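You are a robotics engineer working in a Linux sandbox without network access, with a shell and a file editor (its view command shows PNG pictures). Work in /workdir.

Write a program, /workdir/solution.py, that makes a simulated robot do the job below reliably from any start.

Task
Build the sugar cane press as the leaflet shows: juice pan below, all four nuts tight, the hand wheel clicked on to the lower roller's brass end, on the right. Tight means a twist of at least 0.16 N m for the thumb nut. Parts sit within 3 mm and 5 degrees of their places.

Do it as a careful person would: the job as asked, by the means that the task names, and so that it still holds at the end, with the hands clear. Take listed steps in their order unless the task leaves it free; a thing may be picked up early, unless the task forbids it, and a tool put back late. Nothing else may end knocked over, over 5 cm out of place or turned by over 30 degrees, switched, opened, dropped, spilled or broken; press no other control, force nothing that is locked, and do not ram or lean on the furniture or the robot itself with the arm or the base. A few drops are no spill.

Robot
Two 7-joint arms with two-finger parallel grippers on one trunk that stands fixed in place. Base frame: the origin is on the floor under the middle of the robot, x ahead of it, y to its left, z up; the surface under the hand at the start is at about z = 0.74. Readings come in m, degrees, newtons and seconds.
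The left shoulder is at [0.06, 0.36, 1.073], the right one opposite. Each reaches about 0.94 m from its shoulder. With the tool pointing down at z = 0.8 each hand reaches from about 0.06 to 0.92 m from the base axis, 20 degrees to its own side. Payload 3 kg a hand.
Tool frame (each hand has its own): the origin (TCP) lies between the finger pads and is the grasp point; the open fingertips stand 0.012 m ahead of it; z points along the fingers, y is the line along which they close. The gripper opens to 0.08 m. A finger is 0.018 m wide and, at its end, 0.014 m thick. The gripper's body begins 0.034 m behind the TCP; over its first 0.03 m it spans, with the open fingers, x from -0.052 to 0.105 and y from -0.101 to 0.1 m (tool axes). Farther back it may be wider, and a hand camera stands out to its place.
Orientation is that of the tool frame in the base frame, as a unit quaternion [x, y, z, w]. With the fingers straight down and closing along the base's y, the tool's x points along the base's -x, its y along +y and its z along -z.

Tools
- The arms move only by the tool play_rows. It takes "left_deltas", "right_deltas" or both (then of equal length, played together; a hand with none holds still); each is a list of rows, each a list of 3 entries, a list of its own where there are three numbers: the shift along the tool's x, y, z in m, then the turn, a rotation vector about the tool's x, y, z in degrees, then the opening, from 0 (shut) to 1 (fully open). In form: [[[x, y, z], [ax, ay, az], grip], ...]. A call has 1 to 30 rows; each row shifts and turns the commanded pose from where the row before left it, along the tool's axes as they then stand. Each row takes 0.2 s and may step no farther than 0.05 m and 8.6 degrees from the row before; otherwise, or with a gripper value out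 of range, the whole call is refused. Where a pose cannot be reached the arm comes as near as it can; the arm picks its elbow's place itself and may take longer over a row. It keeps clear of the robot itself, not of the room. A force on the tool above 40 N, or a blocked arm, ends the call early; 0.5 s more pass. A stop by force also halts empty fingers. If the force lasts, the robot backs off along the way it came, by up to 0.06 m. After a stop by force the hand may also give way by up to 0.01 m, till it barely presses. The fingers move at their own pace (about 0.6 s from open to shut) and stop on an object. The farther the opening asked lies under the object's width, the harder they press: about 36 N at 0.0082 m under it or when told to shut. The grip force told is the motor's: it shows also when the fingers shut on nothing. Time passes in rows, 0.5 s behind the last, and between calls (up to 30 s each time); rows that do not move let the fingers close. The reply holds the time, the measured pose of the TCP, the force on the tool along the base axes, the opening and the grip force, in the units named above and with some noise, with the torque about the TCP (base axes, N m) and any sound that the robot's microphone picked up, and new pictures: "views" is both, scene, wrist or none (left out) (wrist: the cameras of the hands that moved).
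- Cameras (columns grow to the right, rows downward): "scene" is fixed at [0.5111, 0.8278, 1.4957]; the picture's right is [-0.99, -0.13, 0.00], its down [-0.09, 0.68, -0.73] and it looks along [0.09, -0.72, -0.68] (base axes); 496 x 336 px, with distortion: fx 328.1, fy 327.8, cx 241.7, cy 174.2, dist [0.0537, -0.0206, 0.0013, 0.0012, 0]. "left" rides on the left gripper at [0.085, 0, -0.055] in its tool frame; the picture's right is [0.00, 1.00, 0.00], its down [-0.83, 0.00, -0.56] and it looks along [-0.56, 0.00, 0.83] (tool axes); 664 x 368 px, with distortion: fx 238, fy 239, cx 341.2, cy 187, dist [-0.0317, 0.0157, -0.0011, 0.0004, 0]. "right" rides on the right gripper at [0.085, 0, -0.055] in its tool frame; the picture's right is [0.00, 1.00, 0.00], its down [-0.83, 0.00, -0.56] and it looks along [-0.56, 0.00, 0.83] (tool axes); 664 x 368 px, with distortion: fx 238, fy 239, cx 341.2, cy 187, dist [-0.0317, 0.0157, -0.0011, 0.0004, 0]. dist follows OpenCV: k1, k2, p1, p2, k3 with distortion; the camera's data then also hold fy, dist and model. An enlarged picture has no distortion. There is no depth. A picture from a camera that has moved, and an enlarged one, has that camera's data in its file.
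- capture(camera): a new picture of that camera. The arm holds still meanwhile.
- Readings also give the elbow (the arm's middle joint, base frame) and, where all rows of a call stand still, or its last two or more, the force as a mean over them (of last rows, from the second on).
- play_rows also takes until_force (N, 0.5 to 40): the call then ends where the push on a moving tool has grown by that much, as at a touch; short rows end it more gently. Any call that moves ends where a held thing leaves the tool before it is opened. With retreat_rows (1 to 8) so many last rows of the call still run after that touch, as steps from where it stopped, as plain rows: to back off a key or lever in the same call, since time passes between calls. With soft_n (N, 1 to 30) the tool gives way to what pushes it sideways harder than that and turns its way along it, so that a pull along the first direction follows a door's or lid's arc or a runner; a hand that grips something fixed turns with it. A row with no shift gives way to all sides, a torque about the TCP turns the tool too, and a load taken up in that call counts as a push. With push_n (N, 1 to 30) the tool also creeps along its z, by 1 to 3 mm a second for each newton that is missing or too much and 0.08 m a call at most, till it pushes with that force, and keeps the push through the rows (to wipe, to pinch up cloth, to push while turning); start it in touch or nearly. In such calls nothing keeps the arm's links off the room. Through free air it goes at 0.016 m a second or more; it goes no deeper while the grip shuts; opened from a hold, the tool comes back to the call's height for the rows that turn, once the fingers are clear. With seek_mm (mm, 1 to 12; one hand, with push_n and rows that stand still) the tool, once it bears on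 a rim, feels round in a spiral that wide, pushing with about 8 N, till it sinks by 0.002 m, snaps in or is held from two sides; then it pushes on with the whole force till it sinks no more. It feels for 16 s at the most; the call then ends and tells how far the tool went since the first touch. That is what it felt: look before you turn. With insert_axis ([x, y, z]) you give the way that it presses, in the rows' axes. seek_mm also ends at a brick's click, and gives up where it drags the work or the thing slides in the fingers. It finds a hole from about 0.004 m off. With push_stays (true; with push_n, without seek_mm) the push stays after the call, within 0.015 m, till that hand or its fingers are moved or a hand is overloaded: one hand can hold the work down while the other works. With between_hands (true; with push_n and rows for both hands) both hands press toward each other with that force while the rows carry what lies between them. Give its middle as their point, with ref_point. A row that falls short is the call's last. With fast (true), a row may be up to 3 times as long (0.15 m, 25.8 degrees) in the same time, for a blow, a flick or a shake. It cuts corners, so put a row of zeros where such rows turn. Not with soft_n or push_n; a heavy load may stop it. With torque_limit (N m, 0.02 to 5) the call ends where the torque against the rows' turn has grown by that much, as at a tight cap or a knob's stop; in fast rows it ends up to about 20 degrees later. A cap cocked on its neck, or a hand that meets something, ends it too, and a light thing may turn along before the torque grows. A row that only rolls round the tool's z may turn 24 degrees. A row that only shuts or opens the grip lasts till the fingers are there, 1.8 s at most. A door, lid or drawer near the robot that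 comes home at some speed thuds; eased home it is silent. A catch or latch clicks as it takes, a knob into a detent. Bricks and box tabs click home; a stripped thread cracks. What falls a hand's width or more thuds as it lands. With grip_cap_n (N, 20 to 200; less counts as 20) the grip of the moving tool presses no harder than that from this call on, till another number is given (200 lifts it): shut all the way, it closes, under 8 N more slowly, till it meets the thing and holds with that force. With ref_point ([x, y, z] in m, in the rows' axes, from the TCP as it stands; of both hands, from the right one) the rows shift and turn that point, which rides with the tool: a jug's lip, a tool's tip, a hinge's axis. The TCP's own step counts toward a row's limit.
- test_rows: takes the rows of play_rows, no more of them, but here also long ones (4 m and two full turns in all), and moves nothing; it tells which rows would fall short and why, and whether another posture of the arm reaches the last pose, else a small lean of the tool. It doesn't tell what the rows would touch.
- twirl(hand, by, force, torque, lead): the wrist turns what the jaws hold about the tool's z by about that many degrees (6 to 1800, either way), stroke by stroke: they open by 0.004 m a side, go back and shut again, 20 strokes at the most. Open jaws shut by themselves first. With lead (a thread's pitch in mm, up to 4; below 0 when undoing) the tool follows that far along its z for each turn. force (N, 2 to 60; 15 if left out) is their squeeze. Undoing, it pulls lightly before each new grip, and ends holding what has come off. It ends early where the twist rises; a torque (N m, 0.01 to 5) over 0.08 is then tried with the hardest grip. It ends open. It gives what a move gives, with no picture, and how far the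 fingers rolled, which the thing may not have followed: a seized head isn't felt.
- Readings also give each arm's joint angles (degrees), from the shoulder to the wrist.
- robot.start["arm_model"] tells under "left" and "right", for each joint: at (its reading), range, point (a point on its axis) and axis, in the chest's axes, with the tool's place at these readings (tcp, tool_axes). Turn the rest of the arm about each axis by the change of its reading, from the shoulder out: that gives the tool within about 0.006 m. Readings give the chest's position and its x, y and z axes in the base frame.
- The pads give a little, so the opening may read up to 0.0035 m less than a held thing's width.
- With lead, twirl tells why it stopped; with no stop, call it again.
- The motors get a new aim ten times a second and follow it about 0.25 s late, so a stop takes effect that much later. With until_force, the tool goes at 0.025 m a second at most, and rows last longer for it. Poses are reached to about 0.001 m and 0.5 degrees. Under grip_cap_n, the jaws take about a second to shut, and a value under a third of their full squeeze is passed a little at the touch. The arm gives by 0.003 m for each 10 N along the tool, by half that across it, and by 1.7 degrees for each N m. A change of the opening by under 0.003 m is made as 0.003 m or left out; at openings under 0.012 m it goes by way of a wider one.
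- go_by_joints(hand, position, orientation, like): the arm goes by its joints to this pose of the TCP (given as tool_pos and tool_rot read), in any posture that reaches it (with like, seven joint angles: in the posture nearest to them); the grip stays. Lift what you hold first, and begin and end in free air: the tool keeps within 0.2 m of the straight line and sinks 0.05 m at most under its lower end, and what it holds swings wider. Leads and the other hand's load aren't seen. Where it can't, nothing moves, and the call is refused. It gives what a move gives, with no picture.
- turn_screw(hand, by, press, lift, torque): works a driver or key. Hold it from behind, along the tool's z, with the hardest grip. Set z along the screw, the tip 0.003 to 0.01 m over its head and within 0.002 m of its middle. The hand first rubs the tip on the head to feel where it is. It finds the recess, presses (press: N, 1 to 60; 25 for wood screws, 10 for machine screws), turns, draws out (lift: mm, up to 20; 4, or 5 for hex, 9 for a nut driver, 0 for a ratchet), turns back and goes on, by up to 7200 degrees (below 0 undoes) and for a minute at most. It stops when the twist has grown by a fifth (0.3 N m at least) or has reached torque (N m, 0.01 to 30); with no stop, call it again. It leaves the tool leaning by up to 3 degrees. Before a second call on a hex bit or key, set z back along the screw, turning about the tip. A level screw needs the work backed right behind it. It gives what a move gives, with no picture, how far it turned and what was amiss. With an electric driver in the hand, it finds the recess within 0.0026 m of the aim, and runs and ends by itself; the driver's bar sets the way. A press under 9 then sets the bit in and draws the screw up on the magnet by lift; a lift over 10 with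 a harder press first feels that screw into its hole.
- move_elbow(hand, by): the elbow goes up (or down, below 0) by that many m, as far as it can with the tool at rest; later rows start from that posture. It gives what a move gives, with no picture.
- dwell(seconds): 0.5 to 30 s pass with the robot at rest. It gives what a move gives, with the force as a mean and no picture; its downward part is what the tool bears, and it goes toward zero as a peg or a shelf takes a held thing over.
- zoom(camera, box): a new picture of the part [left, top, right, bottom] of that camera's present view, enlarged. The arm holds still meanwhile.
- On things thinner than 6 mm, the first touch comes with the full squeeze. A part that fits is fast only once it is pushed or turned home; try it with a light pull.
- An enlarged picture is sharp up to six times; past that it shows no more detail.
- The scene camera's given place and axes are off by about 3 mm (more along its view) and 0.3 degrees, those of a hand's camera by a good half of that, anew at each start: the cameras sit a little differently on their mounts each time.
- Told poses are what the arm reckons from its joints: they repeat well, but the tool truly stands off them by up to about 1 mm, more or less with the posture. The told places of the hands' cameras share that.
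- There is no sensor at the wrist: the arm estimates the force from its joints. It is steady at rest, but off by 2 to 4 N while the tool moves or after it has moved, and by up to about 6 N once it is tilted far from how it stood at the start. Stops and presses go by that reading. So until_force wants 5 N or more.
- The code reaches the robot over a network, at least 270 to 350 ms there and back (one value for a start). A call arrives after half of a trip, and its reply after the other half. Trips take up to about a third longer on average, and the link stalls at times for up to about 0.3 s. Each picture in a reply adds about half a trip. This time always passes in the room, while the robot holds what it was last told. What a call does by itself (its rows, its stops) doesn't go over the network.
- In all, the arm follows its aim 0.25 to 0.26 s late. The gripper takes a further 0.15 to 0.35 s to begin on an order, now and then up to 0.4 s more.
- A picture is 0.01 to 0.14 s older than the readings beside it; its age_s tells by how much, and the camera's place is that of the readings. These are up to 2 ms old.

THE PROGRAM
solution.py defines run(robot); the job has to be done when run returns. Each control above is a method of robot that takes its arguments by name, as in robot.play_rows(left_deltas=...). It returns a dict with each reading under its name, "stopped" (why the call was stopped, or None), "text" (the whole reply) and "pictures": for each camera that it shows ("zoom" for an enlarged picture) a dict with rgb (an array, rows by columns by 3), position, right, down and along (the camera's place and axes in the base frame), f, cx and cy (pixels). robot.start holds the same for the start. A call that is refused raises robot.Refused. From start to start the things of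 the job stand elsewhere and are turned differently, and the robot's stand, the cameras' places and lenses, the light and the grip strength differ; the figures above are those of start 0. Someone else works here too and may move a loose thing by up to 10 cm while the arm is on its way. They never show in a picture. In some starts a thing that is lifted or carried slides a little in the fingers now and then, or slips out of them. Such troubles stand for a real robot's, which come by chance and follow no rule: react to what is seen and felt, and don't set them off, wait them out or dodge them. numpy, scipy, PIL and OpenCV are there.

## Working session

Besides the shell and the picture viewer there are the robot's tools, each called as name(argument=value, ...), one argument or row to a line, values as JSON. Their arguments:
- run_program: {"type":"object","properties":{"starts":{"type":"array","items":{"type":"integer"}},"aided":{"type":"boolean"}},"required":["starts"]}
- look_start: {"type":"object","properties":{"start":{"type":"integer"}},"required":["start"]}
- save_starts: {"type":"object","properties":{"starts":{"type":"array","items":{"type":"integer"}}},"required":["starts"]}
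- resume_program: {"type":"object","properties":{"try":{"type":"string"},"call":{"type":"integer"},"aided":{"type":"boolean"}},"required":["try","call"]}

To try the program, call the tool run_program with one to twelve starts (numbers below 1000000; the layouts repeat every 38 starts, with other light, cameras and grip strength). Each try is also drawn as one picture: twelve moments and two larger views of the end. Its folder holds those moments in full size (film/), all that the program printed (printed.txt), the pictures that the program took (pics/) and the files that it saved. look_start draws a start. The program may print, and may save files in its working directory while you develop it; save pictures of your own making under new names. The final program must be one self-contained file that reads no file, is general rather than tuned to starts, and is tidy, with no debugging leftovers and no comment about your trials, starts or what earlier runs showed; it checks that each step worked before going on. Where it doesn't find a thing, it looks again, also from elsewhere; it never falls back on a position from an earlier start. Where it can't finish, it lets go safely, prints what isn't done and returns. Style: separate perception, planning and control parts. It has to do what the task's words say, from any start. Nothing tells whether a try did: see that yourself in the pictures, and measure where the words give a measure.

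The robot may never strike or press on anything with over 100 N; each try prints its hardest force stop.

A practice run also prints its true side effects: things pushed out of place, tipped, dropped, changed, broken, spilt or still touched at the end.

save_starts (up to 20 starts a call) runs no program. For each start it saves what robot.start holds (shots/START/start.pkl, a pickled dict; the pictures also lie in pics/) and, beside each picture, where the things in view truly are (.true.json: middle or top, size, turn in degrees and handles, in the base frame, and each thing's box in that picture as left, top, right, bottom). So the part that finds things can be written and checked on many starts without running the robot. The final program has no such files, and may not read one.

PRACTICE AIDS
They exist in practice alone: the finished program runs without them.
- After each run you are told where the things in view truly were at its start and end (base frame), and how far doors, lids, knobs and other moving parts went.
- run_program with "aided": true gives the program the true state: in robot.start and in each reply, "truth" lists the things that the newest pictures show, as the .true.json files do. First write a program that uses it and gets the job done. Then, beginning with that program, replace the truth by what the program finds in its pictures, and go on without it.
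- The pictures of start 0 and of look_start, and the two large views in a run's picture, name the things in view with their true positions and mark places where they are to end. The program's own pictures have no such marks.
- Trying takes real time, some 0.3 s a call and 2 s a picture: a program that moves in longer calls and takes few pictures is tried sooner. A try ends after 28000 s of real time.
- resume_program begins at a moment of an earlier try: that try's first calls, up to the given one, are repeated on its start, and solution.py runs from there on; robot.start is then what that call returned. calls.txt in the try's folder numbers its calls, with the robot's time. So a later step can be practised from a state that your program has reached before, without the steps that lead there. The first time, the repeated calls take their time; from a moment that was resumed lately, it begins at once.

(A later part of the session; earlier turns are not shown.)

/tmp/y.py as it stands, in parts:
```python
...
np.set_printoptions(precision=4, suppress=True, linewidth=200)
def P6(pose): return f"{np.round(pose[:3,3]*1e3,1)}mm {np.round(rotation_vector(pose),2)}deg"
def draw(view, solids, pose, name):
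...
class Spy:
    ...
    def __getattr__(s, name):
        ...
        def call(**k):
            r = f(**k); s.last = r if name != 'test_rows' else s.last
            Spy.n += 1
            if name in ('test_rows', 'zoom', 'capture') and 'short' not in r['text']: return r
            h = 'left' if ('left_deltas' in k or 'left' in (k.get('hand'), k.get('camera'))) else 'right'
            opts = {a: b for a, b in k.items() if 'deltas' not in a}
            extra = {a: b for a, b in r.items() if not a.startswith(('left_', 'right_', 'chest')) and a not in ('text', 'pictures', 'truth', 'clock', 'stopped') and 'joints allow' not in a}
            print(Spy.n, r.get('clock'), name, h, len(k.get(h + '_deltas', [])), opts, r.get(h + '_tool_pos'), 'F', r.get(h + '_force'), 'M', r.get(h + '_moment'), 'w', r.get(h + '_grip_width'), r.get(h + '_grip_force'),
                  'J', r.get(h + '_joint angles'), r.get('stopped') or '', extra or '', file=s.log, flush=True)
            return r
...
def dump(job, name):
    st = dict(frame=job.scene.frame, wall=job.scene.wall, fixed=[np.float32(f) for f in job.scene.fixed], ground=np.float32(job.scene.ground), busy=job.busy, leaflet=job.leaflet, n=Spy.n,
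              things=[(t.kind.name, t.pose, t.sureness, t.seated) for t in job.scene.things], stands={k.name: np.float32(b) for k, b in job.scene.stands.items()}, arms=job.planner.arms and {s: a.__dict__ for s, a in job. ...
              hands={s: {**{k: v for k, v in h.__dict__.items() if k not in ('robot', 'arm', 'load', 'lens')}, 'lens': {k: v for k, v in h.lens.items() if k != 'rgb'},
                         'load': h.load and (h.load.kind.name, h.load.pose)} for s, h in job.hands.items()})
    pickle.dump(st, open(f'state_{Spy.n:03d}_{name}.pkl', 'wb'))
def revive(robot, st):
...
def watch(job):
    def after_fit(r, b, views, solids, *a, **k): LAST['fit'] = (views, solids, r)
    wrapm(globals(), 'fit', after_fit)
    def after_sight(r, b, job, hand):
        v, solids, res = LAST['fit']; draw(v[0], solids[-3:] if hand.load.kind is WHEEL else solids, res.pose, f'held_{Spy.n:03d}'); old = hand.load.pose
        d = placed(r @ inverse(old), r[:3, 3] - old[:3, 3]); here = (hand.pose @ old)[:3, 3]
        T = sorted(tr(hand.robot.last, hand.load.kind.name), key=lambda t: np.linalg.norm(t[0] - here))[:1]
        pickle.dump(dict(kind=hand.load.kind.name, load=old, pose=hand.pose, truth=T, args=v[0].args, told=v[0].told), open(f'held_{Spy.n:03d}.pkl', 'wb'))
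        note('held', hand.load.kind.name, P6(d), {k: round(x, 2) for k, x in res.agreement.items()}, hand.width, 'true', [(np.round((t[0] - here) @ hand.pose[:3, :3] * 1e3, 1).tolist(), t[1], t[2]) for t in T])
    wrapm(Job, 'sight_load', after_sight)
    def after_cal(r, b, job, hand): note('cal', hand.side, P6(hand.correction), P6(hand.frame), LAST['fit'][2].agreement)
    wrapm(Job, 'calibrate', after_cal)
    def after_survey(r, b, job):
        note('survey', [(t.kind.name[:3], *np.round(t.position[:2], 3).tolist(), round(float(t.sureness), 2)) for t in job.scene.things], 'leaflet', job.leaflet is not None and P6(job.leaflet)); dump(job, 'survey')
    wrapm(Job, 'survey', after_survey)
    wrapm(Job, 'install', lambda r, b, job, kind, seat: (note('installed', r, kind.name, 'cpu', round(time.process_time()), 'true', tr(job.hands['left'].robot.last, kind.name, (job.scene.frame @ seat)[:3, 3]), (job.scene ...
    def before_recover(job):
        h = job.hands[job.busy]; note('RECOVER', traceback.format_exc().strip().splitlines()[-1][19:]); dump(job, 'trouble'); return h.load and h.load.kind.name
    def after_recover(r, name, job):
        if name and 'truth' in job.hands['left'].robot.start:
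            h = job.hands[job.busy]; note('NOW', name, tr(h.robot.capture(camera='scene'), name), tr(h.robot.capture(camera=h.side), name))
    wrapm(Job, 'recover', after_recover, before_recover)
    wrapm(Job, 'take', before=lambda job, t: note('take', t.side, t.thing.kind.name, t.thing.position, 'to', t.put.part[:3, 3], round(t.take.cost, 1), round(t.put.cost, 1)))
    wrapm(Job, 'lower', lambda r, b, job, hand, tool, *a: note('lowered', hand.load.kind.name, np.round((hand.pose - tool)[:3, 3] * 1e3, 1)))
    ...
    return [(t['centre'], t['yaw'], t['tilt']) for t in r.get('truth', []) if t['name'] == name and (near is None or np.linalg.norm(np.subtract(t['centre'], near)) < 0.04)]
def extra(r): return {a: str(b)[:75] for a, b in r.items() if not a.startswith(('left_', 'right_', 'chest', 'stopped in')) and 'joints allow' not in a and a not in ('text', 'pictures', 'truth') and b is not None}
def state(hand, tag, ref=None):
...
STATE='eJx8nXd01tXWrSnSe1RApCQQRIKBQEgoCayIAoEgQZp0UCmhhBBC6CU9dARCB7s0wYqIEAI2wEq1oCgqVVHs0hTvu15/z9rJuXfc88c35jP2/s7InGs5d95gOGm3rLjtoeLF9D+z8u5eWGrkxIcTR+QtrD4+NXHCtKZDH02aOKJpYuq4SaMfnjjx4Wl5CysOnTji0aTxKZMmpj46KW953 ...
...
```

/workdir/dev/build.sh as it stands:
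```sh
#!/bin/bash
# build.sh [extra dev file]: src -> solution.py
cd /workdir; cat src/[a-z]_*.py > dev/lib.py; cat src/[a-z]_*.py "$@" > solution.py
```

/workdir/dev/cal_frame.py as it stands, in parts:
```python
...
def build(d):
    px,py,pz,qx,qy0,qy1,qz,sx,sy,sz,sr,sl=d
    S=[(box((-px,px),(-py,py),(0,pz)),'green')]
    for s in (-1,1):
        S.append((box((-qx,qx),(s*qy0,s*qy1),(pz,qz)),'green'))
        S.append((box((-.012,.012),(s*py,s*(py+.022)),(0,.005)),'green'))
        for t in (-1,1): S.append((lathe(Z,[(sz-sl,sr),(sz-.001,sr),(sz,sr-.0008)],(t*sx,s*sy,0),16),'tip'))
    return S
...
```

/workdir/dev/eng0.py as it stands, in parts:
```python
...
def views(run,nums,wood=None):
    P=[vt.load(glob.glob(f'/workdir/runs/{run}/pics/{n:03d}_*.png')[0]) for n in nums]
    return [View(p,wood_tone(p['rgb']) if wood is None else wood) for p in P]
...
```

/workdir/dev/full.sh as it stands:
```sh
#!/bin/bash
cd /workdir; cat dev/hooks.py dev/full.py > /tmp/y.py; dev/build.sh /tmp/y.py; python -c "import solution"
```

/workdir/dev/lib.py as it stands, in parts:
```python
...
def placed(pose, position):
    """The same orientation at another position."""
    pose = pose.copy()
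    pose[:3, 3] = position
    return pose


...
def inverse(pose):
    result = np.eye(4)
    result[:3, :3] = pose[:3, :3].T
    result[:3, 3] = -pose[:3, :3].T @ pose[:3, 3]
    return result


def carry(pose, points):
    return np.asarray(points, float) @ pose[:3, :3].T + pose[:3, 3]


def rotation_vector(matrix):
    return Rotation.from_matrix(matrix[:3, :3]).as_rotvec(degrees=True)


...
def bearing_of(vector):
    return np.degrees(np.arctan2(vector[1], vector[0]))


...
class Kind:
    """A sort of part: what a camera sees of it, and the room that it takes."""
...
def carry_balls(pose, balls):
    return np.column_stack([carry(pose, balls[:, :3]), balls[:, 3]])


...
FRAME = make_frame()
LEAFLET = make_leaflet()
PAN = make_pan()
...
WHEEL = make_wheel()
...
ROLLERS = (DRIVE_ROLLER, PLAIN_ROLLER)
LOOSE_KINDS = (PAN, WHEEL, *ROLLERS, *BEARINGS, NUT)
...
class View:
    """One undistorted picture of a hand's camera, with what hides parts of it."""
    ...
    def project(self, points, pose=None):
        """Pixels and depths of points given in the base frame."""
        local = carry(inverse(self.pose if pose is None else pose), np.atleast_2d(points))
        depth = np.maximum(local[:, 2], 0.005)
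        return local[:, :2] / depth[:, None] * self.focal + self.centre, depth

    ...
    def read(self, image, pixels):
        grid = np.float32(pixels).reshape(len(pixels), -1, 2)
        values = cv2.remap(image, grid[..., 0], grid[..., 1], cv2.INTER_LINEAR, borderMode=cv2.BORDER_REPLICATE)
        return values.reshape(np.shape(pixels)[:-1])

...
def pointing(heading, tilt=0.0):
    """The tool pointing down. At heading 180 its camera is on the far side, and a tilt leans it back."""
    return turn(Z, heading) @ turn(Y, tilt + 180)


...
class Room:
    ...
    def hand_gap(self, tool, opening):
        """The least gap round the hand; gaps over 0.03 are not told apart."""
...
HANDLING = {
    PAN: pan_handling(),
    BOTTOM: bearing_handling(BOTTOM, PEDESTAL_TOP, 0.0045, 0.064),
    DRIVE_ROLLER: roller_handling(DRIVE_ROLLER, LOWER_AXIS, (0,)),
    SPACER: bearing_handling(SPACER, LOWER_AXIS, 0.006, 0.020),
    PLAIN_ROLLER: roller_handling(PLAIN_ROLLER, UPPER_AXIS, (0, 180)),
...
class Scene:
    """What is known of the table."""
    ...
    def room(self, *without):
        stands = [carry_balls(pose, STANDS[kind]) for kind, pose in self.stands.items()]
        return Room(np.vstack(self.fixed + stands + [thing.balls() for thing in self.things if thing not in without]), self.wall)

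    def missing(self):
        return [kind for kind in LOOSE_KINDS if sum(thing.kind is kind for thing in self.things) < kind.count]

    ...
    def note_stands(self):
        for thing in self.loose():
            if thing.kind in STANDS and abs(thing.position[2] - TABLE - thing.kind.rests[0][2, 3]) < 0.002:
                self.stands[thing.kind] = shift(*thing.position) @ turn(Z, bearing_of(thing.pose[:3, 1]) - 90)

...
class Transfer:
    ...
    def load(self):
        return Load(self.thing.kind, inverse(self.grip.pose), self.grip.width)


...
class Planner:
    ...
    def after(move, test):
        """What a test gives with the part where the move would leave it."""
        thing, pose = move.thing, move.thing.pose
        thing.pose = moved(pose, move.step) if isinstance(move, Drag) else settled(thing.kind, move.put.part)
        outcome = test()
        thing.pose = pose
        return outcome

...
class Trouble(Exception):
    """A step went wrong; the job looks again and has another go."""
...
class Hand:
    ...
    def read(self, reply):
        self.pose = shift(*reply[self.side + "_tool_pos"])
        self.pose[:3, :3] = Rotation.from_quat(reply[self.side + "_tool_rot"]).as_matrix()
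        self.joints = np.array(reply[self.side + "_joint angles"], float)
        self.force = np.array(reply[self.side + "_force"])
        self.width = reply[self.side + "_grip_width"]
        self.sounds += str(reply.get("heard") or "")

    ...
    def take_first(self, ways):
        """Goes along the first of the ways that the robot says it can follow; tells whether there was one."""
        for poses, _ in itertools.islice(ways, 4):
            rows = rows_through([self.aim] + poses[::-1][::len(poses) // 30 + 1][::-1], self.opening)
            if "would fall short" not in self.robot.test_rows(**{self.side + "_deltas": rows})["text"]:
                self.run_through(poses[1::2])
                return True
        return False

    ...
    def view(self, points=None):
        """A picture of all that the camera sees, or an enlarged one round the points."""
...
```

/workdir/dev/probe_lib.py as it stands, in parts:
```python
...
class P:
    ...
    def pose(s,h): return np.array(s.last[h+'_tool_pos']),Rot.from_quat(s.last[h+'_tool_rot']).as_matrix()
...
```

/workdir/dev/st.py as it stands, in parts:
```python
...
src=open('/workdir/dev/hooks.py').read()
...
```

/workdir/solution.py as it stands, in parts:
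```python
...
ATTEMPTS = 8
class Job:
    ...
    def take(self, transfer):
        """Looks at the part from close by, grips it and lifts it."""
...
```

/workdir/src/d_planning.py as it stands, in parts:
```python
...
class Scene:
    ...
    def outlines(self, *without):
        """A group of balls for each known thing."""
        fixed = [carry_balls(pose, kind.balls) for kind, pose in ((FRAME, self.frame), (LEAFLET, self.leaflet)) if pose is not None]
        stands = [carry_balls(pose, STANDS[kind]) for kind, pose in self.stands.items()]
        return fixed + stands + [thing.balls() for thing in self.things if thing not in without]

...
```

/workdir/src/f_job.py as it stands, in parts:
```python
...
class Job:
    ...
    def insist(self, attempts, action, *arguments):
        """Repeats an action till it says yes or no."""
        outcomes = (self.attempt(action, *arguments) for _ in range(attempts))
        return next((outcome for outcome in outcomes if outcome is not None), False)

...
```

```bash
cd /workdir; cat src/f_job.py
```

```text
# ============================================================================
# The job
# ============================================================================

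ATTEMPTS = 30   # moves and tries that one step may take


class Hands:
    """The two hands; one has the table while the other waits out of its way."""

    def __init__(self, robot, arms, scene):
        self.both = {side: Hand(robot, side, arm) for side, arm in arms.items()}
        self.scene = scene
        self.busy = None

    def go(self, hand, pose):
        if not hand.travel(pose, self.scene.room()):
            raise Trouble(f"there is no free way for the {hand.side} hand")

    def go_to_any(self, hand, poses):
        """Goes to the first of the poses that is easy to get to; tells whether there was one."""
        room = self.scene.room()
        for pose in poses:
            posture = hand.arm.may_reach(pose) and room.hand_gap(pose, hand.width) > 0.02 and hand.arm.reach_afresh(pose)
            if posture and hand.arm.strain(posture) < 1.2 and room.wrist_gap(posture) > 0.02 and hand.travel(pose, room):
                return True
        return False

    def park(self, hand):
        side = np.sign(hand.arm.shoulder[1])
        self.go(hand, placed(pointing(-side * 45), hand.arm.shoulder + (0.33, side * 0.15, 0.02)))

    def use(self, side):
        hand = self.both[side]
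        if self.busy is not hand:
            self.park(next(other for other in self.both.values() if other is not hand))
            self.busy = hand
        return hand

    def use_near(self, point):
        return self.use(self.busy.side if abs(point[1]) < 0.08 else "left" if point[1] > 0 else "right")


class Scout:
    """Takes the cameras round and keeps the scene up to date."""

    def __init__(self, hands, scene):
        self.hands, self.scene = hands, scene

    # ---- The first look ----

    def find_frame(self):
        for side, x, y in (("left", 0.66, 0.08), ("right", 0.66, -0.10), ("left", 0.55, 0.35), ("right", 0.55, -0.35)):
            hand = self.hands.use(side)
            finds = search(hand.view(), [FRAME]) if self.hands.go_to_any(hand, viewpoints((x, y, TABLE), 0.47)) else []
            if finds:
                pose = max(finds, key=lambda find: find.sureness).pose
                self.scene.frame = pose if pose[0, 0] > 0 else pose @ turn(Z, 180)
                return
        raise Trouble("the press frame is not in sight")

    def calibrate(self, hand):
        """Fits the camera's seat and the frame's pose to close views of the empty frame."""
        frame, views = self.scene.frame, []
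        side = np.sign(hand.arm.shoulder[1])
        for headings, tilts, height in (((180, 170 * -side), (38, 25), 0.187), ((-90 * side, -120 * side), (5, 20), 0.12),
                                        ((0, 40 * side, -40 * side), (20, 5, -10), 0.12)):
            if self.hands.go_to_any(hand, viewpoints(carry(frame, (0, 0, height)), 0.36 - height, tilts, headings, 4)):
                hand.rest()
                views.append(hand.view(carry(frame, FRAME.corners)))
        result = fit(views, FRAME.solids, frame, (0.004, 0.004, 0, 0, 0, 1), (0.006, 0.003, 0.0015, 0.001),
                     camera_freedom=(0.0015,) * 3 + (0.2,) * 3)
        if result.score < 0.4:
            raise Trouble("the frame does not match its pictures")
        hand.correction = hand.correction @ result.correction
        hand.frame = self.scene.frame = result.pose

    def survey(self):
        scene, views = self.scene, []
        self.find_frame()
        for side in sorted(self.hands.both, key=lambda side: side != self.hands.busy.side):
            hand = self.hands.use(side)
            self.calibrate(hand)
            for x, y in ((0.03, 0.10), (-0.05, 0.33)):
                if self.hands.go_to_any(hand, viewpoints(carry(scene.frame, (x, np.sign(hand.arm.shoulder[1]) * y, 0)), 0.41)):
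                    views.append(hand.view())
        if not views:
            raise Trouble("the hands get to no view of the table")
        scene.leaflet = locate_leaflet(views, scene.frame)
        for view in views:
            scene.add([thing for thing in search(self.masked(view), LOOSE_KINDS) if scene.is_on_table(thing.position)])
        scene.note_stands()
        scene.ground, scene.strangers = read_ground(views, scene.frame, scene.outlines())

    def masked(self, view, things=()):
        """The view with the leaflet's drawings and these things left out."""
        if self.scene.leaflet is not None:
            view.hide(carry(self.scene.leaflet, LEAFLET.corners), 0.004)
        for thing in things:
            for corners, _ in thing.kind.solids:
                view.hide(carry(thing.pose, corners), 0.004)
        return view

    # ---- Looking again ----

    def examine(self, thing):
        """Puts in the place of a rough find what close looks from two sides show there."""
        scene, kind, views = self.scene, thing.kind, []
        hand = self.hands.use_near(thing.position)
        scene.things += [thing] * (thing not in scene.things)
        try:
            room, across = scene.room(thing), bearing_of(thing.pose[:3, 0]) + 90 * (kind not in (*ROLLERS, WHEEL))
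            headings = sorted(range(-180, 180, 30), key=lambda heading: abs(np.sin(np.radians(heading - across))))
            for _ in range(2):
                poses = viewpoints(thing.position, 0.15 + 0.7 * kind.length, (-12, 8, 28), headings, 6)
                if self.hands.go_to_any(hand, (pose for pose in poses if room.lets_see(pose, thing))):
                    views.append(hand.view(thing.position + box(*[(-0.8 * kind.length, 0.8 * kind.length)] * 2, (0, 0))))
                    headings = [heading for heading in headings if abs(wrap(heading - lean_and_heading(hand.pose)[1])) > 50]
        finally:
            scene.things.remove(thing)
        found = views and recognise([self.masked(view) for view in views], kind, thing.position)
        if found and scene.is_on_table(found.position):
            scene.add([found])

    def lookouts(self, place):
        """Wide views of the table: round one place first, then of all of it from several sides."""
        points = [carry(self.scene.frame, (x, side * y, 0))
                  for x, y in ((0.03, 0.10), (-0.05, 0.33), (-0.25, 0.12), (0.02, 0.58)) for side in SIDES]
        points.sort(key=lambda point: (point[1] * place[1] < 0, np.linalg.norm(point - place)))
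        for headings in (HEADINGS, HEADINGS[::-1], HEADINGS[5:]):
            for point in [np.array([*place[:2], TABLE])] + points:
                hand = self.hands.use_near(point)
                if self.hands.go_to_any(hand, viewpoints(point, 0.36, headings=headings)):
                    yield hand.view()

    def look_again(self, place):
        """Looks round a place, and on from there till every part is accounted for."""
        scene, tried = self.scene, []
        for view in self.lookouts(place):
            scene.things = [thing for thing in scene.things if thing.seated or not is_gone(view, thing)]
            for kind in scene.missing():
                ground = table_mask(view) * (1 - self.masked(view, scene.things).hidden)
                finds = [Thing(kind, pose) for pose in rough_finds(view, kind, ground, kind.rests) if scene.is_on_table(pose[:3, 3])]
                for find in finds[:3]:
                    if kind in scene.missing() and sum(distance(find.pose, other) < 0.025 for other in tried) < 2:
                        tried.append(find.pose)
                        self.examine(find)
            if not scene.missing():
                return


class Fitter:
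    """Carries out the planner's moves and checks each of them."""

    def __init__(self, hands, scout, scene):
        self.hands, self.scout, self.scene = hands, scout, scene
        self.stance = None     # the one that is being tried
        self.way_back = None   # the pose from which the hand went in, while it is in

    def carry_out(self, move):
        """Makes a move; tells whether it brought a part to its seat."""
        if isinstance(move, Drag):
            self.drag(move)
            return False
        hand = self.take(move)
        if move.to_seat:
            {PAN: self.seat_pan, NUT: self.seat_nut, WHEEL: self.seat_wheel}.get(move.thing.kind, self.seat_by_lowering)(hand, move)
        else:
            self.put_down(hand, move.put)
        return move.to_seat

    def go_in_at(self, hand, stance):
        self.stance = stance
        self.hands.go(hand, stance.outer)
        self.way_back = hand.aim

    def come_out(self, hand, way):
        hand.move(moved(hand.aim, way), stride=0.02 if hand.load else 0.03)
        self.way_back = None

    def back_off(self):
        """Takes the hand out of a trouble, the way it came or else a little upward."""
        hand, pose = self.hands.busy, self.way_back
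        self.way_back = None
        hand.feel(moved(hand.aim, Z * np.clip(OPEN_AIR - hand.aim[2, 3], 0.001, 0.04)) if pose is None else pose, 15, 0.01)

    # ---- On the table ----

    def approach(self, thing, stance, opening):
        """Goes over a part and looks at it from close by; gives the hand and its pose for where the part really lies."""
        hand, scene = self.hands.use(stance.side), self.scene
        hand.opening = opening
        self.go_in_at(hand, stance)
        view = hand.view()
        seen = confirm(view, thing.kind, thing.pose)
        gone = [other for other in scene.loose() if is_gone(view, other)]
        if not seen or distance(seen.pose, thing.pose) > 0.012 or swing(seen.pose, thing.pose) > 6:
            gone.append(thing)
        if gone:
            scene.things = [other for other in scene.things if other not in gone]
            raise Trouble(f"the {gone[-1].kind.name} is not where it was")
        tool, thing.pose = seen.pose @ inverse(thing.pose) @ stance.tool, seen.pose
        if scene.room(thing).hand_gap(tool, opening) < WORK_MARGIN / 3:
            raise Trouble(f"there is less room round the {thing.kind.name} than it seemed")
        scene.things.remove(thing)
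        return hand, tool

    def take(self, transfer):
        kind, width = transfer.thing.kind, transfer.grip.width
        hand, tool = self.approach(transfer.thing, transfer.take, width + JAW_ROOM)
        hand.move(moved(tool, 0.6 * way_up(kind, tool)))
        if hand.feel(tool):
            raise Trouble(f"the hand touched something on its way to the {kind.name}")
        hand.set_opening(0)
        if abs(hand.width - width) > min(0.004, 0.75 * width):
            hand.set_opening(width + JAW_ROOM)
            raise Trouble(f"the fingers missed the {kind.name}")
        # The fingers centre the part between them; along them and across, it stays where it lay.
        hand.load = Load(kind, moved(transfer.load.pose, (inverse(hand.pose) @ tool)[:3, 3] * (1, 0, 1)), hand.width)
        self.way_back = moved(hand.aim, Z * HOVER)
        self.come_out(hand, Z * HOVER)
        return hand

    def inspect_load(self, hand):
        """Finds from a picture how the part really lies in the fingers; tells how far it has shifted."""
        load = hand.load
        if load.kind is PAN or load.kind in ROLLERS:   # their polish mirrors too much for that
            return 0.0
        pose = hand.pose @ load.pose
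        seen = fit_in_hand(hand.view(carry(pose, load.kind.corners)), load.kind, pose)
        load.pose = inverse(hand.pose) @ seen
        return distance(seen, pose)

    def let_go(self, hand, way_out):
        hand.load = None
        hand.set_opening(hand.width + RELEASE_ROOM + 0.001)
        self.come_out(hand, way_out)

    def put_down(self, hand, stance):
        kind = hand.load.kind
        self.go_in_at(hand, stance)
        self.inspect_load(hand)
        tool = stance.part @ inverse(hand.load.pose)
        hand.move(moved(tool, Z * 0.045))
        hand.feel(moved(tool, -Z * 0.006))
        self.let_go(hand, way_up(kind, tool))
        self.scout.examine(Thing(kind, settled(kind, stance.part)))

    def drag(self, drag):
        thing = drag.thing
        hand, tool = self.approach(thing, drag.press, drag.opening)
        hand.move(moved(tool, Z * 0.015))
        if not hand.feel(moved(tool, -Z * 0.005), stride=0.003) or distance(hand.pose, tool) > 0.004:
            raise Trouble(f"the fingertip missed the {thing.kind.name}")
        hand.nudge(-Z * 0.003)
        self.way_back = moved(self.way_back, drag.step)
        hand.move(moved(hand.aim, drag.step), stride=0.008)
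        self.come_out(hand, Z * HOVER)
        self.scout.examine(Thing(thing.kind, moved(thing.pose, drag.step)))

    # ---- In the press ----

    def tries(self, hand, transfer, offsets):
        """Brings the part before its seat and gives, from a fresh look for each try, the tool pose that seats it.

        The hand draws back between the tries. They end early where the part has caught hold.
        """
        name = hand.load.kind.name
        self.go_in_at(hand, transfer.put)
        for offset in offsets:
            if self.inspect_load(hand) > 0.006:
                raise Trouble(f"the {name} sits badly in the fingers")
            tool = moved(self.seat_for(hand, transfer) @ inverse(hand.load.pose), offset)
            hand.move(moved(tool, HANDLING[hand.load.kind].entry))
            self.way_back = hand.aim
            yield tool
            if hand.feel(self.way_back, 15, 0.01):
                return
        raise Trouble(f"the {name} does not go to its seat")

    def seat_for(self, hand, transfer):
        """The part's seat as this hand sees the frame."""
        return hand.frame @ inverse(self.scene.frame) @ transfer.put.part

    def check_seat(self, hand, transfer):
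        """Takes a picture of the seat and notes the part there, if it shows."""
        kind, seat = transfer.thing.kind, self.seat_for(hand, transfer)
        view = hand.view(carry(seat, kind.corners))
        if not is_present(view, kind, seat):
            raise Trouble(f"the {kind.name} did not stay in its seat")
        self.scene.things.append(Thing(kind, transfer.put.part, seated=True))

    def lower(self, hand, transfer, gate, offsets):
        """Lowers the part to its seat. Where it lands on the gate, that high over the seat, it tries beside."""
        short = transfer.put.short
        for tool in self.tries(hand, transfer, offsets):
            hand.move(moved(tool, Z * (gate + 0.007)))
            hand.feel(moved(tool, Z * (short or -0.006)))
            if hand.pose[2, 3] - tool[2, 3] < (short + gate) / 2:
                break

    def seat_by_lowering(self, hand, transfer):
        entry = HANDLING[hand.load.kind].entry
        if hand.load.kind in BEARINGS:
            self.lower(hand, transfer, entry[2] - 0.018, [0.0009 * way for way in (0 * X, 0 * X, X, -X, Y, -Y)])
        else:
            self.lower(hand, transfer, ROLLER_RADIUS, [Y * across for across in both_ways(0, 0.002, 0.004)])
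        self.let_go(hand, entry - Z * transfer.put.short)
        self.check_seat(hand, transfer)

    def seat_pan(self, hand, transfer):
        """Nothing guides the pan closely, so it is taken again and shifted till a picture shows it in its place."""
        entry, seat, grip = HANDLING[PAN].entry, self.seat_for(hand, transfer), transfer.grip
        self.lower(hand, transfer, PEDESTAL_TOP - PLATE_TOP, [Y * across for across in both_ways(0, 0.002, 0.004)])
        for shifts_left in (3, 2, 1, 0):
            tool = hand.aim
            self.let_go(hand, entry)
            seen = fit_pan(hand.view(carry(seat, PAN.corners)), seat, hand.frame)
            if not shifts_left or (distance(seen, seat) < 0.0016 and swing(seen, seat) < 2.5):
                break
            tool, self.way_back = seen @ grip.pose, hand.aim
            hand.move(moved(tool, Z * 0.03))
            hand.feel(tool)
            hand.set_opening(0)
            hand.move(moved(hand.aim, Z * 0.002), moved(seat @ grip.pose, Z * 0.002))
            hand.feel(moved(hand.aim, -Z * 0.006), stride=0.003)
        self.check_seat(hand, transfer)

    def seat_nut(self, hand, transfer):
        """Sets the nut on its stud, where it sinks a little before the thread begins, and runs it down tight."""
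        for tool in self.tries(hand, transfer, [0 * X] * 3):
            on_tip = moved(tool, Z * (STUD_TOP - CLAMP_TOP))
            hand.move(moved(on_tip, Z * 0.007))
            hand.feel(moved(on_tip, -Z * 0.011), stride=0.002)
            if on_tip[2, 3] - hand.pose[2, 3] < 0.003:
                hand.seek(-Z, 0.004)
            if 0.003 < on_tip[2, 3] - hand.pose[2, 3] < 0.009:
                break
        load, hand.load = hand.load, None
        centred = hand.pose @ load.pose @ transfer.grip.pose
        if distance(centred, hand.pose) > 0.0015 or swing(centred, hand.pose) > 1.5:
            hand.set_opening(load.width + JAW_ROOM)
            hand.move(centred)
        if not any("torque" in hand.twirl(by=1800, force=15, torque=0.22, lead=NUT_PITCH) for _ in range(6)):
            hand.set_opening(0)
            hand.load = replace(transfer.load, width=hand.width) if hand.width > EMPTY else None
            raise Trouble("the thumb nut does not come tight")
        hand.twirl(by=20, force=15, torque=0.3, lead=NUT_PITCH)
        self.come_out(hand, Z * 0.045)
        self.check_seat(hand, transfer)

    def seat_wheel(self, hand, transfer):
        """Slides the wheel on, pushes till it clicks, tries it with a pull and leaves the roller in the middle of its play."""
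        for tool in self.tries(hand, transfer, [0.0015 * way for way in (0 * X, Z, -Z, X, -X)]):
            hand.move(moved(tool, Y * (SHOULDER - BRASS_END - 0.007)))
            idle = hand.force[1]
            hand.feel(moved(tool, Y * 0.004), stride=0.003)
            if hand.pose[1, 3] > tool[1, 3] - 0.008:
                break
        for _ in range(3):
            far, near = self.push_till_click(hand, idle), self.pull_lightly(hand, idle)
            if near > far - 0.012:
                break
        else:
            raise Trouble("the hand wheel does not click on")
        for _ in range(20):
            if hand.pose[1, 3] > (near + far) / 2 - 0.0007:
                break
            hand.nudge(Y * (0.002 if hand.force[1] > idle + 2 else 0.001))
        self.let_go(hand, way_up(WHEEL, tool))
        self.check_seat(hand, transfer)

    @staticmethod
    def push_till_click(hand, idle):
        """Pushes harder and harder to the left; tells how far the tool got."""
        hand.sounds = ""
        for _ in range(25):
            if "snap" in hand.sounds or np.linalg.norm(hand.force) > 36:
                break
            hand.nudge(Y * (0.003 if idle - hand.force[1] < 15 else 0.0015))
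        far = hand.pose[1, 3]
        hand.nudge(Y * (far - hand.aim[1, 3]))
        return far

    @staticmethod
    def pull_lightly(hand, idle):
        """Pulls to the right till something holds, or past all play; tells how far the tool got."""
        start = hand.pose[1, 3]
        for _ in range(15):
            if hand.force[1] - idle > 9 or hand.pose[1, 3] < start - 0.014:
                break
            hand.nudge(Y * -0.002)
        return hand.pose[1, 3]


class Job:
    """Goes through the leaflet's steps and deals with what goes wrong."""

    def __init__(self, robot):
        chest = shift(*robot.start["chest position"])
        chest[:3, :3] = np.array(robot.start["chest axes"]).T
        arms = {side: Arm(model, chest) for side, model in robot.start["arm_model"].items()}
        self.scene = Scene()
        self.planner = Planner(arms, self.scene)
        self.hands = Hands(robot, arms, self.scene)
        self.scout = Scout(self.hands, self.scene)
        self.fitter = Fitter(self.hands, self.scout, self.scene)
        self.trouble_spot = None   # where something went wrong, till it has been looked at

    def attempt(self, action, *arguments):
        """What the action gives, or None where it ran into trouble."""
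        fitter = self.fitter
        fitter.stance = None
        try:
            return action(*arguments)
        except Trouble as trouble:
            print(f"Trouble: {trouble}.")
            if fitter.stance and not isinstance(trouble, Slip):
                self.planner.failed.append(fitter.stance)
        if self.hands.busy:
            self.trouble_spot = self.hands.busy.pose[:3, 3]
            with contextlib.suppress(Trouble):
                fitter.back_off()
        return None

    def survey(self):
        self.scout.survey()
        self.trouble_spot = self.scene.frame[:3, 3] if self.scene.missing() else None
        return True

    def unload(self):
        """Sets down what the hand still holds after a trouble."""
        hand = self.hands.busy
        if hand.load:
            stance = next(self.planner.set_downs(hand.side, hand.load, hand.pose[:3, 3]), None)
            if stance is None:
                raise Trouble(f"there is no place for the {hand.load.kind.name}")
            self.fitter.put_down(hand, stance)

    def advance(self, kind, seat):
        """Makes the next move of a step. True: the part is in its seat; False: there is no way to get it there."""
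        self.unload()
        if self.trouble_spot is not None or not self.scene.loose(kind):
            self.scout.look_again(self.hands.busy.pose[:3, 3] if self.trouble_spot is None else self.trouble_spot)
            self.trouble_spot = None
        move = self.planner.next_move(kind, seat, self.hands.busy.side)
        if move is None:
            self.planner.failed.clear()
            for thing in self.scene.loose(kind):
                self.scout.examine(thing)
            move = self.planner.next_move(kind, seat, self.hands.busy.side)
        return move is not None and (self.fitter.carry_out(move) or None)

    def insist(self, attempts, action, *arguments):
        """Repeats an action till it says yes or no."""
        outcomes = (self.attempt(action, *arguments) for _ in range(attempts))
        return next((outcome for outcome in outcomes if outcome is not None), False)

    def withdraw(self):
        """Leaves the table with empty hands; a part that has no place is lowered till it rests."""
        hand = self.hands.busy
        if hand and hand.load:
            self.attempt(self.unload)
        if hand and hand.load:
            hand.feel(placed(hand.aim, (*hand.aim[:2, 3], TABLE)))
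            self.fitter.let_go(hand, Z * HOVER)
        if hand:
            self.hands.park(self.hands.busy)
        return True


def run(robot):
    job = Job(robot)
    steps = [(kind, seat) for kind, handling in HANDLING.items() for seat in handling.seats]
    if job.insist(3, job.survey):
        while steps and job.insist(ATTEMPTS, job.advance, *steps[0]):
            steps.pop(0)
    job.insist(3, job.withdraw)
    print("Not fitted: " + ", ".join(kind.name for kind, _ in steps) if steps else "The press is built.")
```

```bash
cd /workdir; cat > dev/hooks.py <<'E'


# ======================= DEV HOOKS =======================
import pickle, base64, time, copy, traceback, io, zlib
np.set_printoptions(precision=4, suppress=True, linewidth=200)
def P6(pose): return f"{np.round(pose[:3,3]*1e3,1)}mm {np.round(rotation_vector(pose),2)}deg"
def draw(view, solids, pose, name):
    im = view.rgb.copy()
    for V, *_ in solids:
        h = cv2.convexHull(np.clip(view.project(carry(pose, V))[0], -2e4, 2e4).astype(np.float32))
        cv2.polylines(im, [np.round(h * 16).astype(np.int32)], True, (255, 0, 255), 1, cv2.LINE_AA, 4)
    cv2.imwrite(name + '.jpg', im[..., ::-1])
_vi = View.__init__
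def _view_init(self, picture, *a):
    _vi(self, picture, *a); self.rgb = picture['rgb']; self.args = a; self.n = Spy.n
    if Spy.me: Spy.views.append(dict(n=Spy.n, args=a, pic={k: v for k, v in picture.items() if k != 'rgb'}, truth=Spy.me.last.get('truth')))
View.__init__ = _view_init
class Spy:
    n = 0; me = None; views = []
    def __init__(s, robot): s.robot = robot; s.start = robot.start; s.Refused = robot.Refused; s.log = open('log.txt', 'a'); s.last = robot.start; Spy.me = s
    def __getattr__(s, name):
        f = getattr(s.robot, name)
        def call(**k):
            r = f(**k); s.last = r if name != 'test_rows' else s.last
            Spy.n += 1
            if name in ('test_rows', 'zoom', 'capture') and 'short' not in r['text']: return r
            h = 'left' if ('left_deltas' in k or 'left' in (k.get('hand'), k.get('camera'))) else 'right'
            opts = {a: b for a, b in k.items() if 'deltas' not in a}
            extra = {a: b for a, b in r.items() if not a.startswith(('left_', 'right_', 'chest')) and a not in ('text', 'pictures', 'truth', 'clock', 'stopped') and 'joints allow' not in a}
            print(Spy.n, r.get('clock'), name, h, len(k.get(h + '_deltas', [])), opts, r.get(h + '_tool_pos'), 'F', r.get(h + '_force'), 'M', r.get(h + '_moment'), 'w', r.get(h + '_grip_width'), r.get(h + '_grip_force'),
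                  'J', r.get(h + '_joint angles'), r.get('stopped') or '', extra or '', file=s.log, flush=True)
            return r
        return call
KINDS = {k.name: k for k in (*LOOSE_KINDS, FRAME, LEAFLET)}
class Packer(pickle.Pickler):
    def persistent_id(s, o):
        if isinstance(o, Kind): return ('kind', o.name)
        if isinstance(o, Spy): return ('robot', 0)
        if isinstance(o, type) and globals().get(o.__name__) is o and o.__module__ == Kind.__module__: return ('class', o.__name__)
        if isinstance(o, np.ndarray) and o.dtype == np.uint8 and o.ndim == 3: return ('rgb', o.shape)
class Unpacker(pickle.Unpickler):
    def persistent_load(s, p): return KINDS[p[1]] if p[0] == 'kind' else Spy.me if p[0] == 'robot' else globals()[p[1]] if p[0] == 'class' else np.zeros(p[1], np.uint8)
def dump(job, name):
    Packer(open(f'state_{Spy.n:03d}_{name}.pkl', 'wb')).dump((job, Spy.n)); pickle.dump(Spy.views, open('views.pkl', 'wb'))
def revive(data):
    job, Spy.n = Unpacker(io.BytesIO(data)).load(); LAST['job'] = job
    return job
def say(*a): print(Spy.n, *a); print('#', *a, file=open('log.txt', 'a'))
def note(*a): print('#', Spy.n, *a, file=open('log.txt', 'a'))
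def wrapm(cls, name, after=None, before=None):
    f = getattr(cls, name) if isinstance(cls, type) else cls[name]
    def g(*a, **k):
        b = before(*a, **k) if before else None
        r = f(*a, **k)
        if after: after(r, b, *a, **k)
        return r
    if isinstance(cls, type): setattr(cls, name, g)
    else: cls[name] = g
LAST = {}
def brief(t): return (t.kind.name[:3], *np.round(t.position, 3).tolist(), round(float(t.pose[2, 2]), 1), round(float(t.sureness), 2))
def watch():
    def after_fit(r, b, views, solids, *a, **k): LAST['fit'] = (views, solids, r)
    wrapm(globals(), 'fit', after_fit)
    wrapm(Job, '__init__', lambda r, b, job, robot: LAST.update(job=job))
    def after_sight(r, old, fitter, hand):
        if hand.load.kind in (PAN, *ROLLERS): return
        v, solids, res = LAST['fit']; new = hand.load.pose
        d = placed(new @ inverse(old), new[:3, 3] - old[:3, 3]); here = (hand.pose @ old)[:3, 3]
        if r > 0.002: draw(v[0], solids[-3:] if hand.load.kind is WHEEL else solids, res.pose, f'held_{Spy.n:03d}')
        T = sorted(tr(Spy.me.last, hand.load.kind.name), key=lambda t: np.linalg.norm(t[0] - here))[:1]
        note('held', hand.load.kind.name, P6(d), {k: round(x, 2) for k, x in res.agreement.items()}, hand.width, 'true', [(np.round((t[0] - here) @ hand.pose[:3, :3] * 1e3, 1).tolist(), t[1], t[2]) for t in T])
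    wrapm(Fitter, 'inspect_load', after_sight, lambda fitter, hand: hand.load.pose.copy())
    wrapm(Scout, 'calibrate', lambda r, b, s, hand: note('cal', hand.side, P6(hand.correction), P6(hand.frame), LAST['fit'][2].agreement))
    def after_survey(r, b, job):
        note('survey', [brief(t) for t in job.scene.things], 'leaflet', job.scene.leaflet is not None and P6(job.scene.leaflet), 'strangers', len(job.scene.strangers)); dump(job, 'survey')
    wrapm(Job, 'survey', after_survey)
    def after_advance(r, b, job, kind, seat):
        if r is not None:
            note('installed', r, kind.name, 'cpu', round(time.process_time()), 'true', tr(Spy.me.last, kind.name, (job.scene.frame @ seat)[:3, 3]), (job.scene.frame @ seat)[:3, 3]); dump(job, kind.name[:3])
    wrapm(Job, 'advance', after_advance)
    def before_recover(fitter):
        job = LAST['job']; LAST['t'] = True
    def after_recover(r, name, fitter):
        dump(LAST['job'], 'trouble')
    wrapm(Fitter, 'back_off', after_recover, before_recover)
    def trouble_init(self, text): Exception.__init__(self, text); note('RECOVER', text)
    Trouble.__init__ = trouble_init
    def before_move(f, t):
        if isinstance(t, Drag): note('take drag', t.press.side, t.thing.kind.name, t.thing.position, 'by', t.step, t.opening)
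        else: note('take', t.take.side, t.thing.kind.name, t.thing.position, 'to', 'SEAT' if t.to_seat else 'table', t.put.part[:3, 3], round(t.take.cost, 1), round(t.put.cost, 1), 'cpu', round(time.process_time()))
    wrapm(Fitter, 'carry_out', before=before_move)
    def after_recognise(r, b, views, kind, point):
        T = sorted(tr(Spy.me.last, kind.name), key=lambda t: np.linalg.norm(t[0] - point))[:1]
        note('NOW', kind.name, point, 'views', [v.n for v in views], r and (brief(r), round(bearing_of(r.pose[:3, 0])), np.round(r.pose[2, :3], 1)), 'true', T)
    wrapm(globals(), 'recognise', after_recognise)
    wrapm(Scout, 'look_again', lambda r, b, s, place: note('NOW looked', place, 'missing', [k.name for k in s.scene.missing()]))
    wrapm(globals(), 'fit_pan', lambda r, b, view, seat, frame: note('pan', P6(inverse(seat) @ r)))
def tr(r, name='thumb nut', near=None):
    return [(t['centre'], t['yaw'], t['tilt']) for t in r.get('truth', []) if t['name'] == name and (near is None or np.linalg.norm(np.subtract(t['centre'], near)) < 0.04)]
def extra(r): return {a: str(b)[:75] for a, b in r.items() if not a.startswith(('left_', 'right_', 'chest', 'stopped in')) and 'joints allow' not in a and a not in ('text', 'pictures', 'truth') and b is not None}
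def state(hand, tag, ref=None):
    say(tag, 'pos', np.round((hand.pose[:3, 3] - (0 if ref is None else ref)) * 1e3, 1), 'F', hand.force, 'M', hand.robot.last.get(hand.side + '_moment'), 'w', hand.width, 'J7', hand.joints[6], extra(hand.robot.last))
STEPS = [(kind, seat) for kind, handling in HANDLING.items() for seat in handling.seats]
def finish(job, count=99):
    steps = STEPS[sum(t.seated for t in job.scene.things):][:count]
    while steps and job.insist(ATTEMPTS, job.advance, *steps[0]): steps.pop(0)
    job.insist(3, job.withdraw); say('left over', [k.name for k, _ in steps])
E
cat > dev/full.py <<'E'
_run = run
def run(robot):
    watch()
    try: _run(Spy(robot))
    finally: pickle.dump(Spy.views, open('views.pkl', 'wb'))
E
cat > dev/resume.sh <<'E'
#!/bin/bash
# resume.sh state.pkl  < body of run(robot) using job, robot
cd /workdir
{ cat dev/hooks.py; python - "$1" <<'PY'
import sys,base64,zlib
print("STATE="+repr(base64.b64encode(zlib.compress(open(sys.argv[1],'rb').read())).decode()))
print("def run(robot):\n    robot=Spy(robot); job=revive(zlib.decompress(base64.b64decode(STATE))); watch()\n    L,R=job.hands.both['left'],job.hands.both['right']")
PY
sed 's/^/    /'; } > /tmp/y.py
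dev/build.sh /tmp/y.py; python -c "import solution"; ls -la solution.py
E
dev/full.sh; python -m pyflakes dev/lib.py 2>&1 | head; cat dev/st.py dev/t_plan2.py dev/top.py dev/all.sh dev/ev.sh dev/lg.sh dev/dt.py dev/vt.py
```

```text
python3.13: No module named pyflakes
from dt import *
import lib, pickle
src=open('/workdir/dev/hooks.py').read()
exec(src[src.index('class Spy'):src.index('def say')])
def load(f): return revive(None,pickle.load(open('/workdir/runs/'+f,'rb')))
def follow_why(arm, room, joints, poses, opening, margin, load=None):
    for i,pose in enumerate(poses):
        g=room.hand_gap(pose, opening)
        if g < margin: return f'hand {i}/{len(poses)} {g:.4f}'
        if load and room.load_gap(pose, load) < margin: return f'load {i}/{len(poses)}'
    for i,pose in enumerate(poses):
        p = arm.reach(pose, joints)
        if p is None: return f'reach {i}/{len(poses)} {joints.round()}'
        if np.abs(p.joints - joints).max() > 20: return f'jump {i}/{len(poses)} {joints.round()} {p.joints.round()}'
        if room.wrist_gap(p) < margin: return f'wrist {i}/{len(poses)}'
        joints = p.joints
    return 'ok'
from t_plan import *
def setup(s):
    o=L[s]; sc=Scene(); fr=sc.frame=placed(np.eye(4),o['frame'][:3,3]*(1,1,0)+Z*TABLE); sc.things=things_of(o); chest=shift(*o['start']['chest position'])
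    arms={h:Arm(o['model'][h],chest) for h in ('left','right')}
    leaf=o['leaflet'] if o['leaflet'] is not None else shift(fr[0,3]+0.2,fr[1,3]+0.04,TABLE)
    sc.fixed=[carry_balls(fr,FRAME.balls),carry_balls(leaf,LEAFLET.balls)]; sc.note_stands()
    sc.wall=leaf[0,3]+0.19
    sc.ground=fr[:3,3]+np.array([(x,y,0) for x in np.arange(-0.24,0.17,GROUND_STEP) for y in np.arange(-0.36,0.58,GROUND_STEP)])
    return sc,Planner(arms,sc)
def tag(m):
    if isinstance(m,Drag): return f'[{m.thing.kind.name[:3]}~{m.press.side[0]}{np.linalg.norm(m.step)*100:.0f}]'
    return f'[{m.thing.kind.name[:3]}>{m.take.side[0]}{angle_between(Z,m.put.part[:3,2]):.0f}]'
def apply(m): m.thing.pose=moved(m.thing.pose,m.step) if isinstance(m,Drag) else settled(m.thing.kind,m.put.part)
def solve(sc,P,k,seat,side=None):
    line=''
    for i in range(6):
        m=P.next_move(k,seat,side)
        if not m or getattr(m,'to_seat',0): return m,line
        line+=tag(m); apply(m)
    return None,line
if __name__=='__main__':
  for s in map(int,sys.argv[1:]) if sys.argv[1:] else L:
    sc,P=setup(s); line=f'{s:2d} '; t0=time.time(); side=None
    for k,H in HANDLING.items():
        for seat in H.seats:
            m,l=solve(sc,P,k,seat,side); line+=l
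            if m is None: t=sc.loose(k)[0]; line+=f'{k.name[:3].upper()}:---- '
            else: t=m.thing; side=m.take.side; line+=f'{k.name[:2]}{side[0]}{m.cost:.0f} ' if l or m.cost>5.5 else '.'
            t.pose=sc.frame@seat; t.seated=True
    print(line,round(time.time()-t0),flush=True)
from t_plan2 import *
COL={'juice pan':(160,160,160),'bottom bearing':(255,255,255),'spacer bearing':(60,90,255),'clamp bearing':(0,0,0),'thumb nut':(255,200,0),'hand wheel':(255,0,0),'drive roller':(200,120,0),'plain roller':(0,200,200)}
def top(sc,label='',k=420):
    im=np.full((int(0.66*k),int(1.1*k),3),(150,120,90),np.uint8); f=sc.frame[:3,3]
    def px(p): return int((0.62-(p[1]-f[1]))*k),int((0.36-(p[0]-f[0]))*k)
    for i,b in enumerate(sc.fixed+list(sc.stands.values())):
        for p in b: cv2.circle(im,px(p),1,(0,130,0) if i==0 else (220,200,220),-1)
    for t in sc.things:
        for p in t.balls(): cv2.circle(im,px(p),1,COL[t.kind.name],-1)
    for sy in (0.36,-0.36): cv2.circle(im,px((0.06,sy)),int(0.80*k),(255,255,0),1)
    cv2.putText(im,label,(5,20),0,0.6,(255,255,255),1); return im
if __name__=='__main__':
    save([top(setup(s)[0],f"{s} {L[s]['frame'][:2,3].round(2)} {L[s]['leaflet'] is not None}") for s in map(int,sys.argv[1:])],3)
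#!/bin/bash
# all.sh script [layouts]
export OMP_NUM_THREADS=1; s=$1; shift; l=(${@:-$(seq 0 37)}); a=(); b=(); for i in "${!l[@]}"; do if ((i%2)); then a+=(${l[i]}); else b+=(${l[i]}); fi; done
(python $s ${a[@]} > /tmp/p0.txt 2>&1 & python $s ${b[@]} > /tmp/p1.txt 2>&1; wait); cat /tmp/p0.txt /tmp/p1.txt
#!/bin/bash
# ev.sh RUNPREFIX [starts]: trouble events
cd /workdir/runs; p=$1; shift
for d in $(if [ $# -gt 0 ]; then for s in "$@"; do echo ${p}_start$s; done; else ls -d ${p}_start*; fi); do echo "== $d"; grep -h '^#' $d/log.txt | awk '/ take /{t=$4" "$5" "$6} /RECOVER|NOW/{print $0, (/RECOVER/? "<"t">":"")}' | sed -E 's/ hand did not get through: stopped in row/ row/; s/\([a-z]+ hand\): //; s/; the commanded pose is now the measured one//; s/^# //; s/RECOVER //; s/\(the readings are from after the stop\)//; s/\.0,/,/g' | cut -c1-${W:-190}; done
#!/bin/bash
# lg.sh run from [to]: compact log
sed -E "s/stopped in row ([0-9]+) \([a-z]+ hand\): the force on the tool changed by as much as was asked.*/TOUCH row \1/; s/play_rows //; s/\{\} //; s/'until_force'/uf/; s/ M \[[^]]*\]//; s/ J \[[^]]*\]//" /workdir/runs/$1/log.txt | awk -v a=$2 -v b=${3:-99999} '{n=($1=="#")?$2:$1} n+0>=a && n+0<=b' | cut -c1-${W:-200}
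from lib import *
import vt, json, glob, time, sys
np.set_printoptions(precision=4,suppress=True,linewidth=170)
def draw(view,solids,pose,im,col=(255,0,255)):
    for V,*_ in solids:
        uv,d=view.project(carry(pose,V)); h=cv2.convexHull(np.clip(uv,-2e4,2e4).astype(np.float32))
        cv2.polylines(im,[np.round(h*16).astype(np.int32)],True,col,1,cv2.LINE_AA,4)
    return im
def save(ims,cols=3,f='/tmp/m.png'):
    ims=list(ims); h=max(i.shape[0] for i in ims); w=max(i.shape[1] for i in ims); M=np.zeros(((len(ims)+cols-1)//cols*h,cols*w,3),np.uint8)
    for k,i in enumerate(ims): M[k//cols*h:k//cols*h+i.shape[0],k%cols*w:k%cols*w+i.shape[1]]=i
    cv2.imwrite(f,M[...,::-1])
def truth_of(start):
    T={}
    for c in ('scene','left','right'):
        for t in json.load(open(f'/workdir/shots/{start%38}/pics/000_{c}.true.json'))['things']: T[t['name'],tuple(t['centre'])]=t
    return list(T.values())
def P6(pose): return f"{np.round(pose[:3,3]*1e3,1)}mm {np.round(rotation_vector(pose),2)}deg"
def pics(run): return [vt.load(f) for f in sorted(glob.glob(f'/workdir/runs/{run}/pics/*zoom.png'))]
import numpy as np, cv2, json, glob
def load(f):
    d=json.load(open(f[:-4]+'.json'))
    d['rgb']=cv2.imread(f)[:,:,::-1].copy()
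    for k in ('position','right','down','along'): d[k]=np.array(d[k])
    return d
def Rc(c): return np.stack([c['right'],c['down'],c['along']],1)
def K(c): return np.array([[c['f'],0,c['cx']],[0,c.get('fy',c['f']),c['cy']],[0,0,1.]])
def ray(c,uv):
    n=cv2.undistortPoints(np.array(uv,float).reshape(-1,1,2),K(c),np.array(c.get('dist',[0]*5),float)).reshape(-1,2)
    d=np.c_[n,np.ones(len(n))]@Rc(c).T
    return d/np.linalg.norm(d,axis=1,keepdims=True)
def proj(c,P):
    q=(np.array(P,float).reshape(-1,3)-c['position'])@Rc(c)
    return cv2.projectPoints(q,np.zeros(3),np.zeros(3),K(c),np.array(c.get('dist',[0]*5),float))[0].reshape(-1,2)
def onz(c,uv,z):
    d=ray(c,uv); return c['position']+d*((z-c['position'][2])/d[:,2])[:,None]
def tri(obs):
    A=np.zeros((3,3));b=np.zeros(3)
    for c,uv in obs:
        d=ray(c,uv)[0];M=np.eye(3)-np.outer(d,d);A+=M;b+=M@c['position']
    p=np.linalg.solve(A,b)
    return p,[float(np.round(np.linalg.norm(proj(c,p)[0]-uv),1)) for c,uv in obs]
np.set_printoptions(precision=4,suppress=True,linewidth=160)
```

```bash
cd /workdir/dev; cat t_plan.py | head -30; python - <<'E'
import re
s=open('t_plan2.py').read()
s=s.replace("""    sc.fixed=[carry_balls(fr,FRAME.balls),carry_balls(leaf,LEAFLET.balls)]; sc.note_stands()
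    sc.wall=leaf[0,3]+0.19
""","""    sc.leaflet=leaf; sc.note_stands()
""")
open('t_plan2.py','w').write(s)
s=open('top.py').read()
s=s.replace("sc.fixed+list(sc.stands.values())","sc.outlines(*sc.things)")
open('top.py','w').write(s)
s=open('st.py').read()
s=s.replace("exec(src[src.index('class Spy'):src.index('def say')])\ndef load(f): return revive(None,pickle.load(open('/workdir/runs/'+f,'rb')))","import io\nLAST={}\nexec(src[src.index('class Spy'):src.index('def say')])\ndef load(f): return revive(open('/workdir/runs/'+f,'rb').read())")
open('st.py','w').write(s)
E
export OMP_NUM_THREADS=1; python - <<'E'
from lib import *
r=Scene().room(); print(r.hand_gap(placed(pointing(180),(0.5,0,1)),0.08))
E
time python t_plan2.py 3 5
```

```text
from dt import *
import pickle
L=pickle.load(open('/workdir/dev/layouts.pkl','rb'))
KN={k.name:k for k in LOOSE_KINDS}
def things_of(o):
    out=[]
    for t in o['truth']:
        k=KN.get(t['name'])
        if k is None: continue
        yaw=t['yaw']
        if k in BEARINGS or k is PAN: yaw+=90
        if k in ROLLERS: yaw=wrap(yaw+180)
        if k is WHEEL: yaw-=90
        p=placed(turn(Z,yaw),t['centre'])
        if k is DRIVE_ROLLER: p=p@shift(y=0.013)
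        out.append(Thing(k,p))
    return out
if __name__=='__main__':
  for s in map(int,sys.argv[1:]) if sys.argv[1:] else L:
    o=L[s]; fr=o['frame']; things=things_of(o); chest=shift(*o['start']['chest position'])
    arms={h:Arm(o['model'][h],chest) for h in ('left','right')}
    leaf=shift(fr[0,3]+0.135+(0.06 if s==34 else 0.03),fr[1,3]+0.04,TABLE)
    fixed=[carry_balls(fr,FRAME.balls),carry_balls(leaf,LEAFLET.balls)]+[carry_balls(t.pose,STANDS[t.kind]) for t in things if t.kind in STANDS]
    line=f'{s:2d} '; t0=time.time()
    for k,H in HANDLING.items():
        for seat in H.seats:
            best=None
            for t in things:
                if t.kind is not k or t.seated: continue
                room=Room(np.vstack(fixed+[u.balls() for u in things if u is not t]),leaf[0,3]+0.19)
0.03
 3 [spa>l0]jur2 ............. 29
 5 .[bot>l0]bol5 [bot~l1][bot>l0]bol5 ........... 52
real	1m22.027s
user	1m21.758s
sys	0m0.249s
```

```bash
cd /workdir; dev/full.sh
```

```text
(no output)
```

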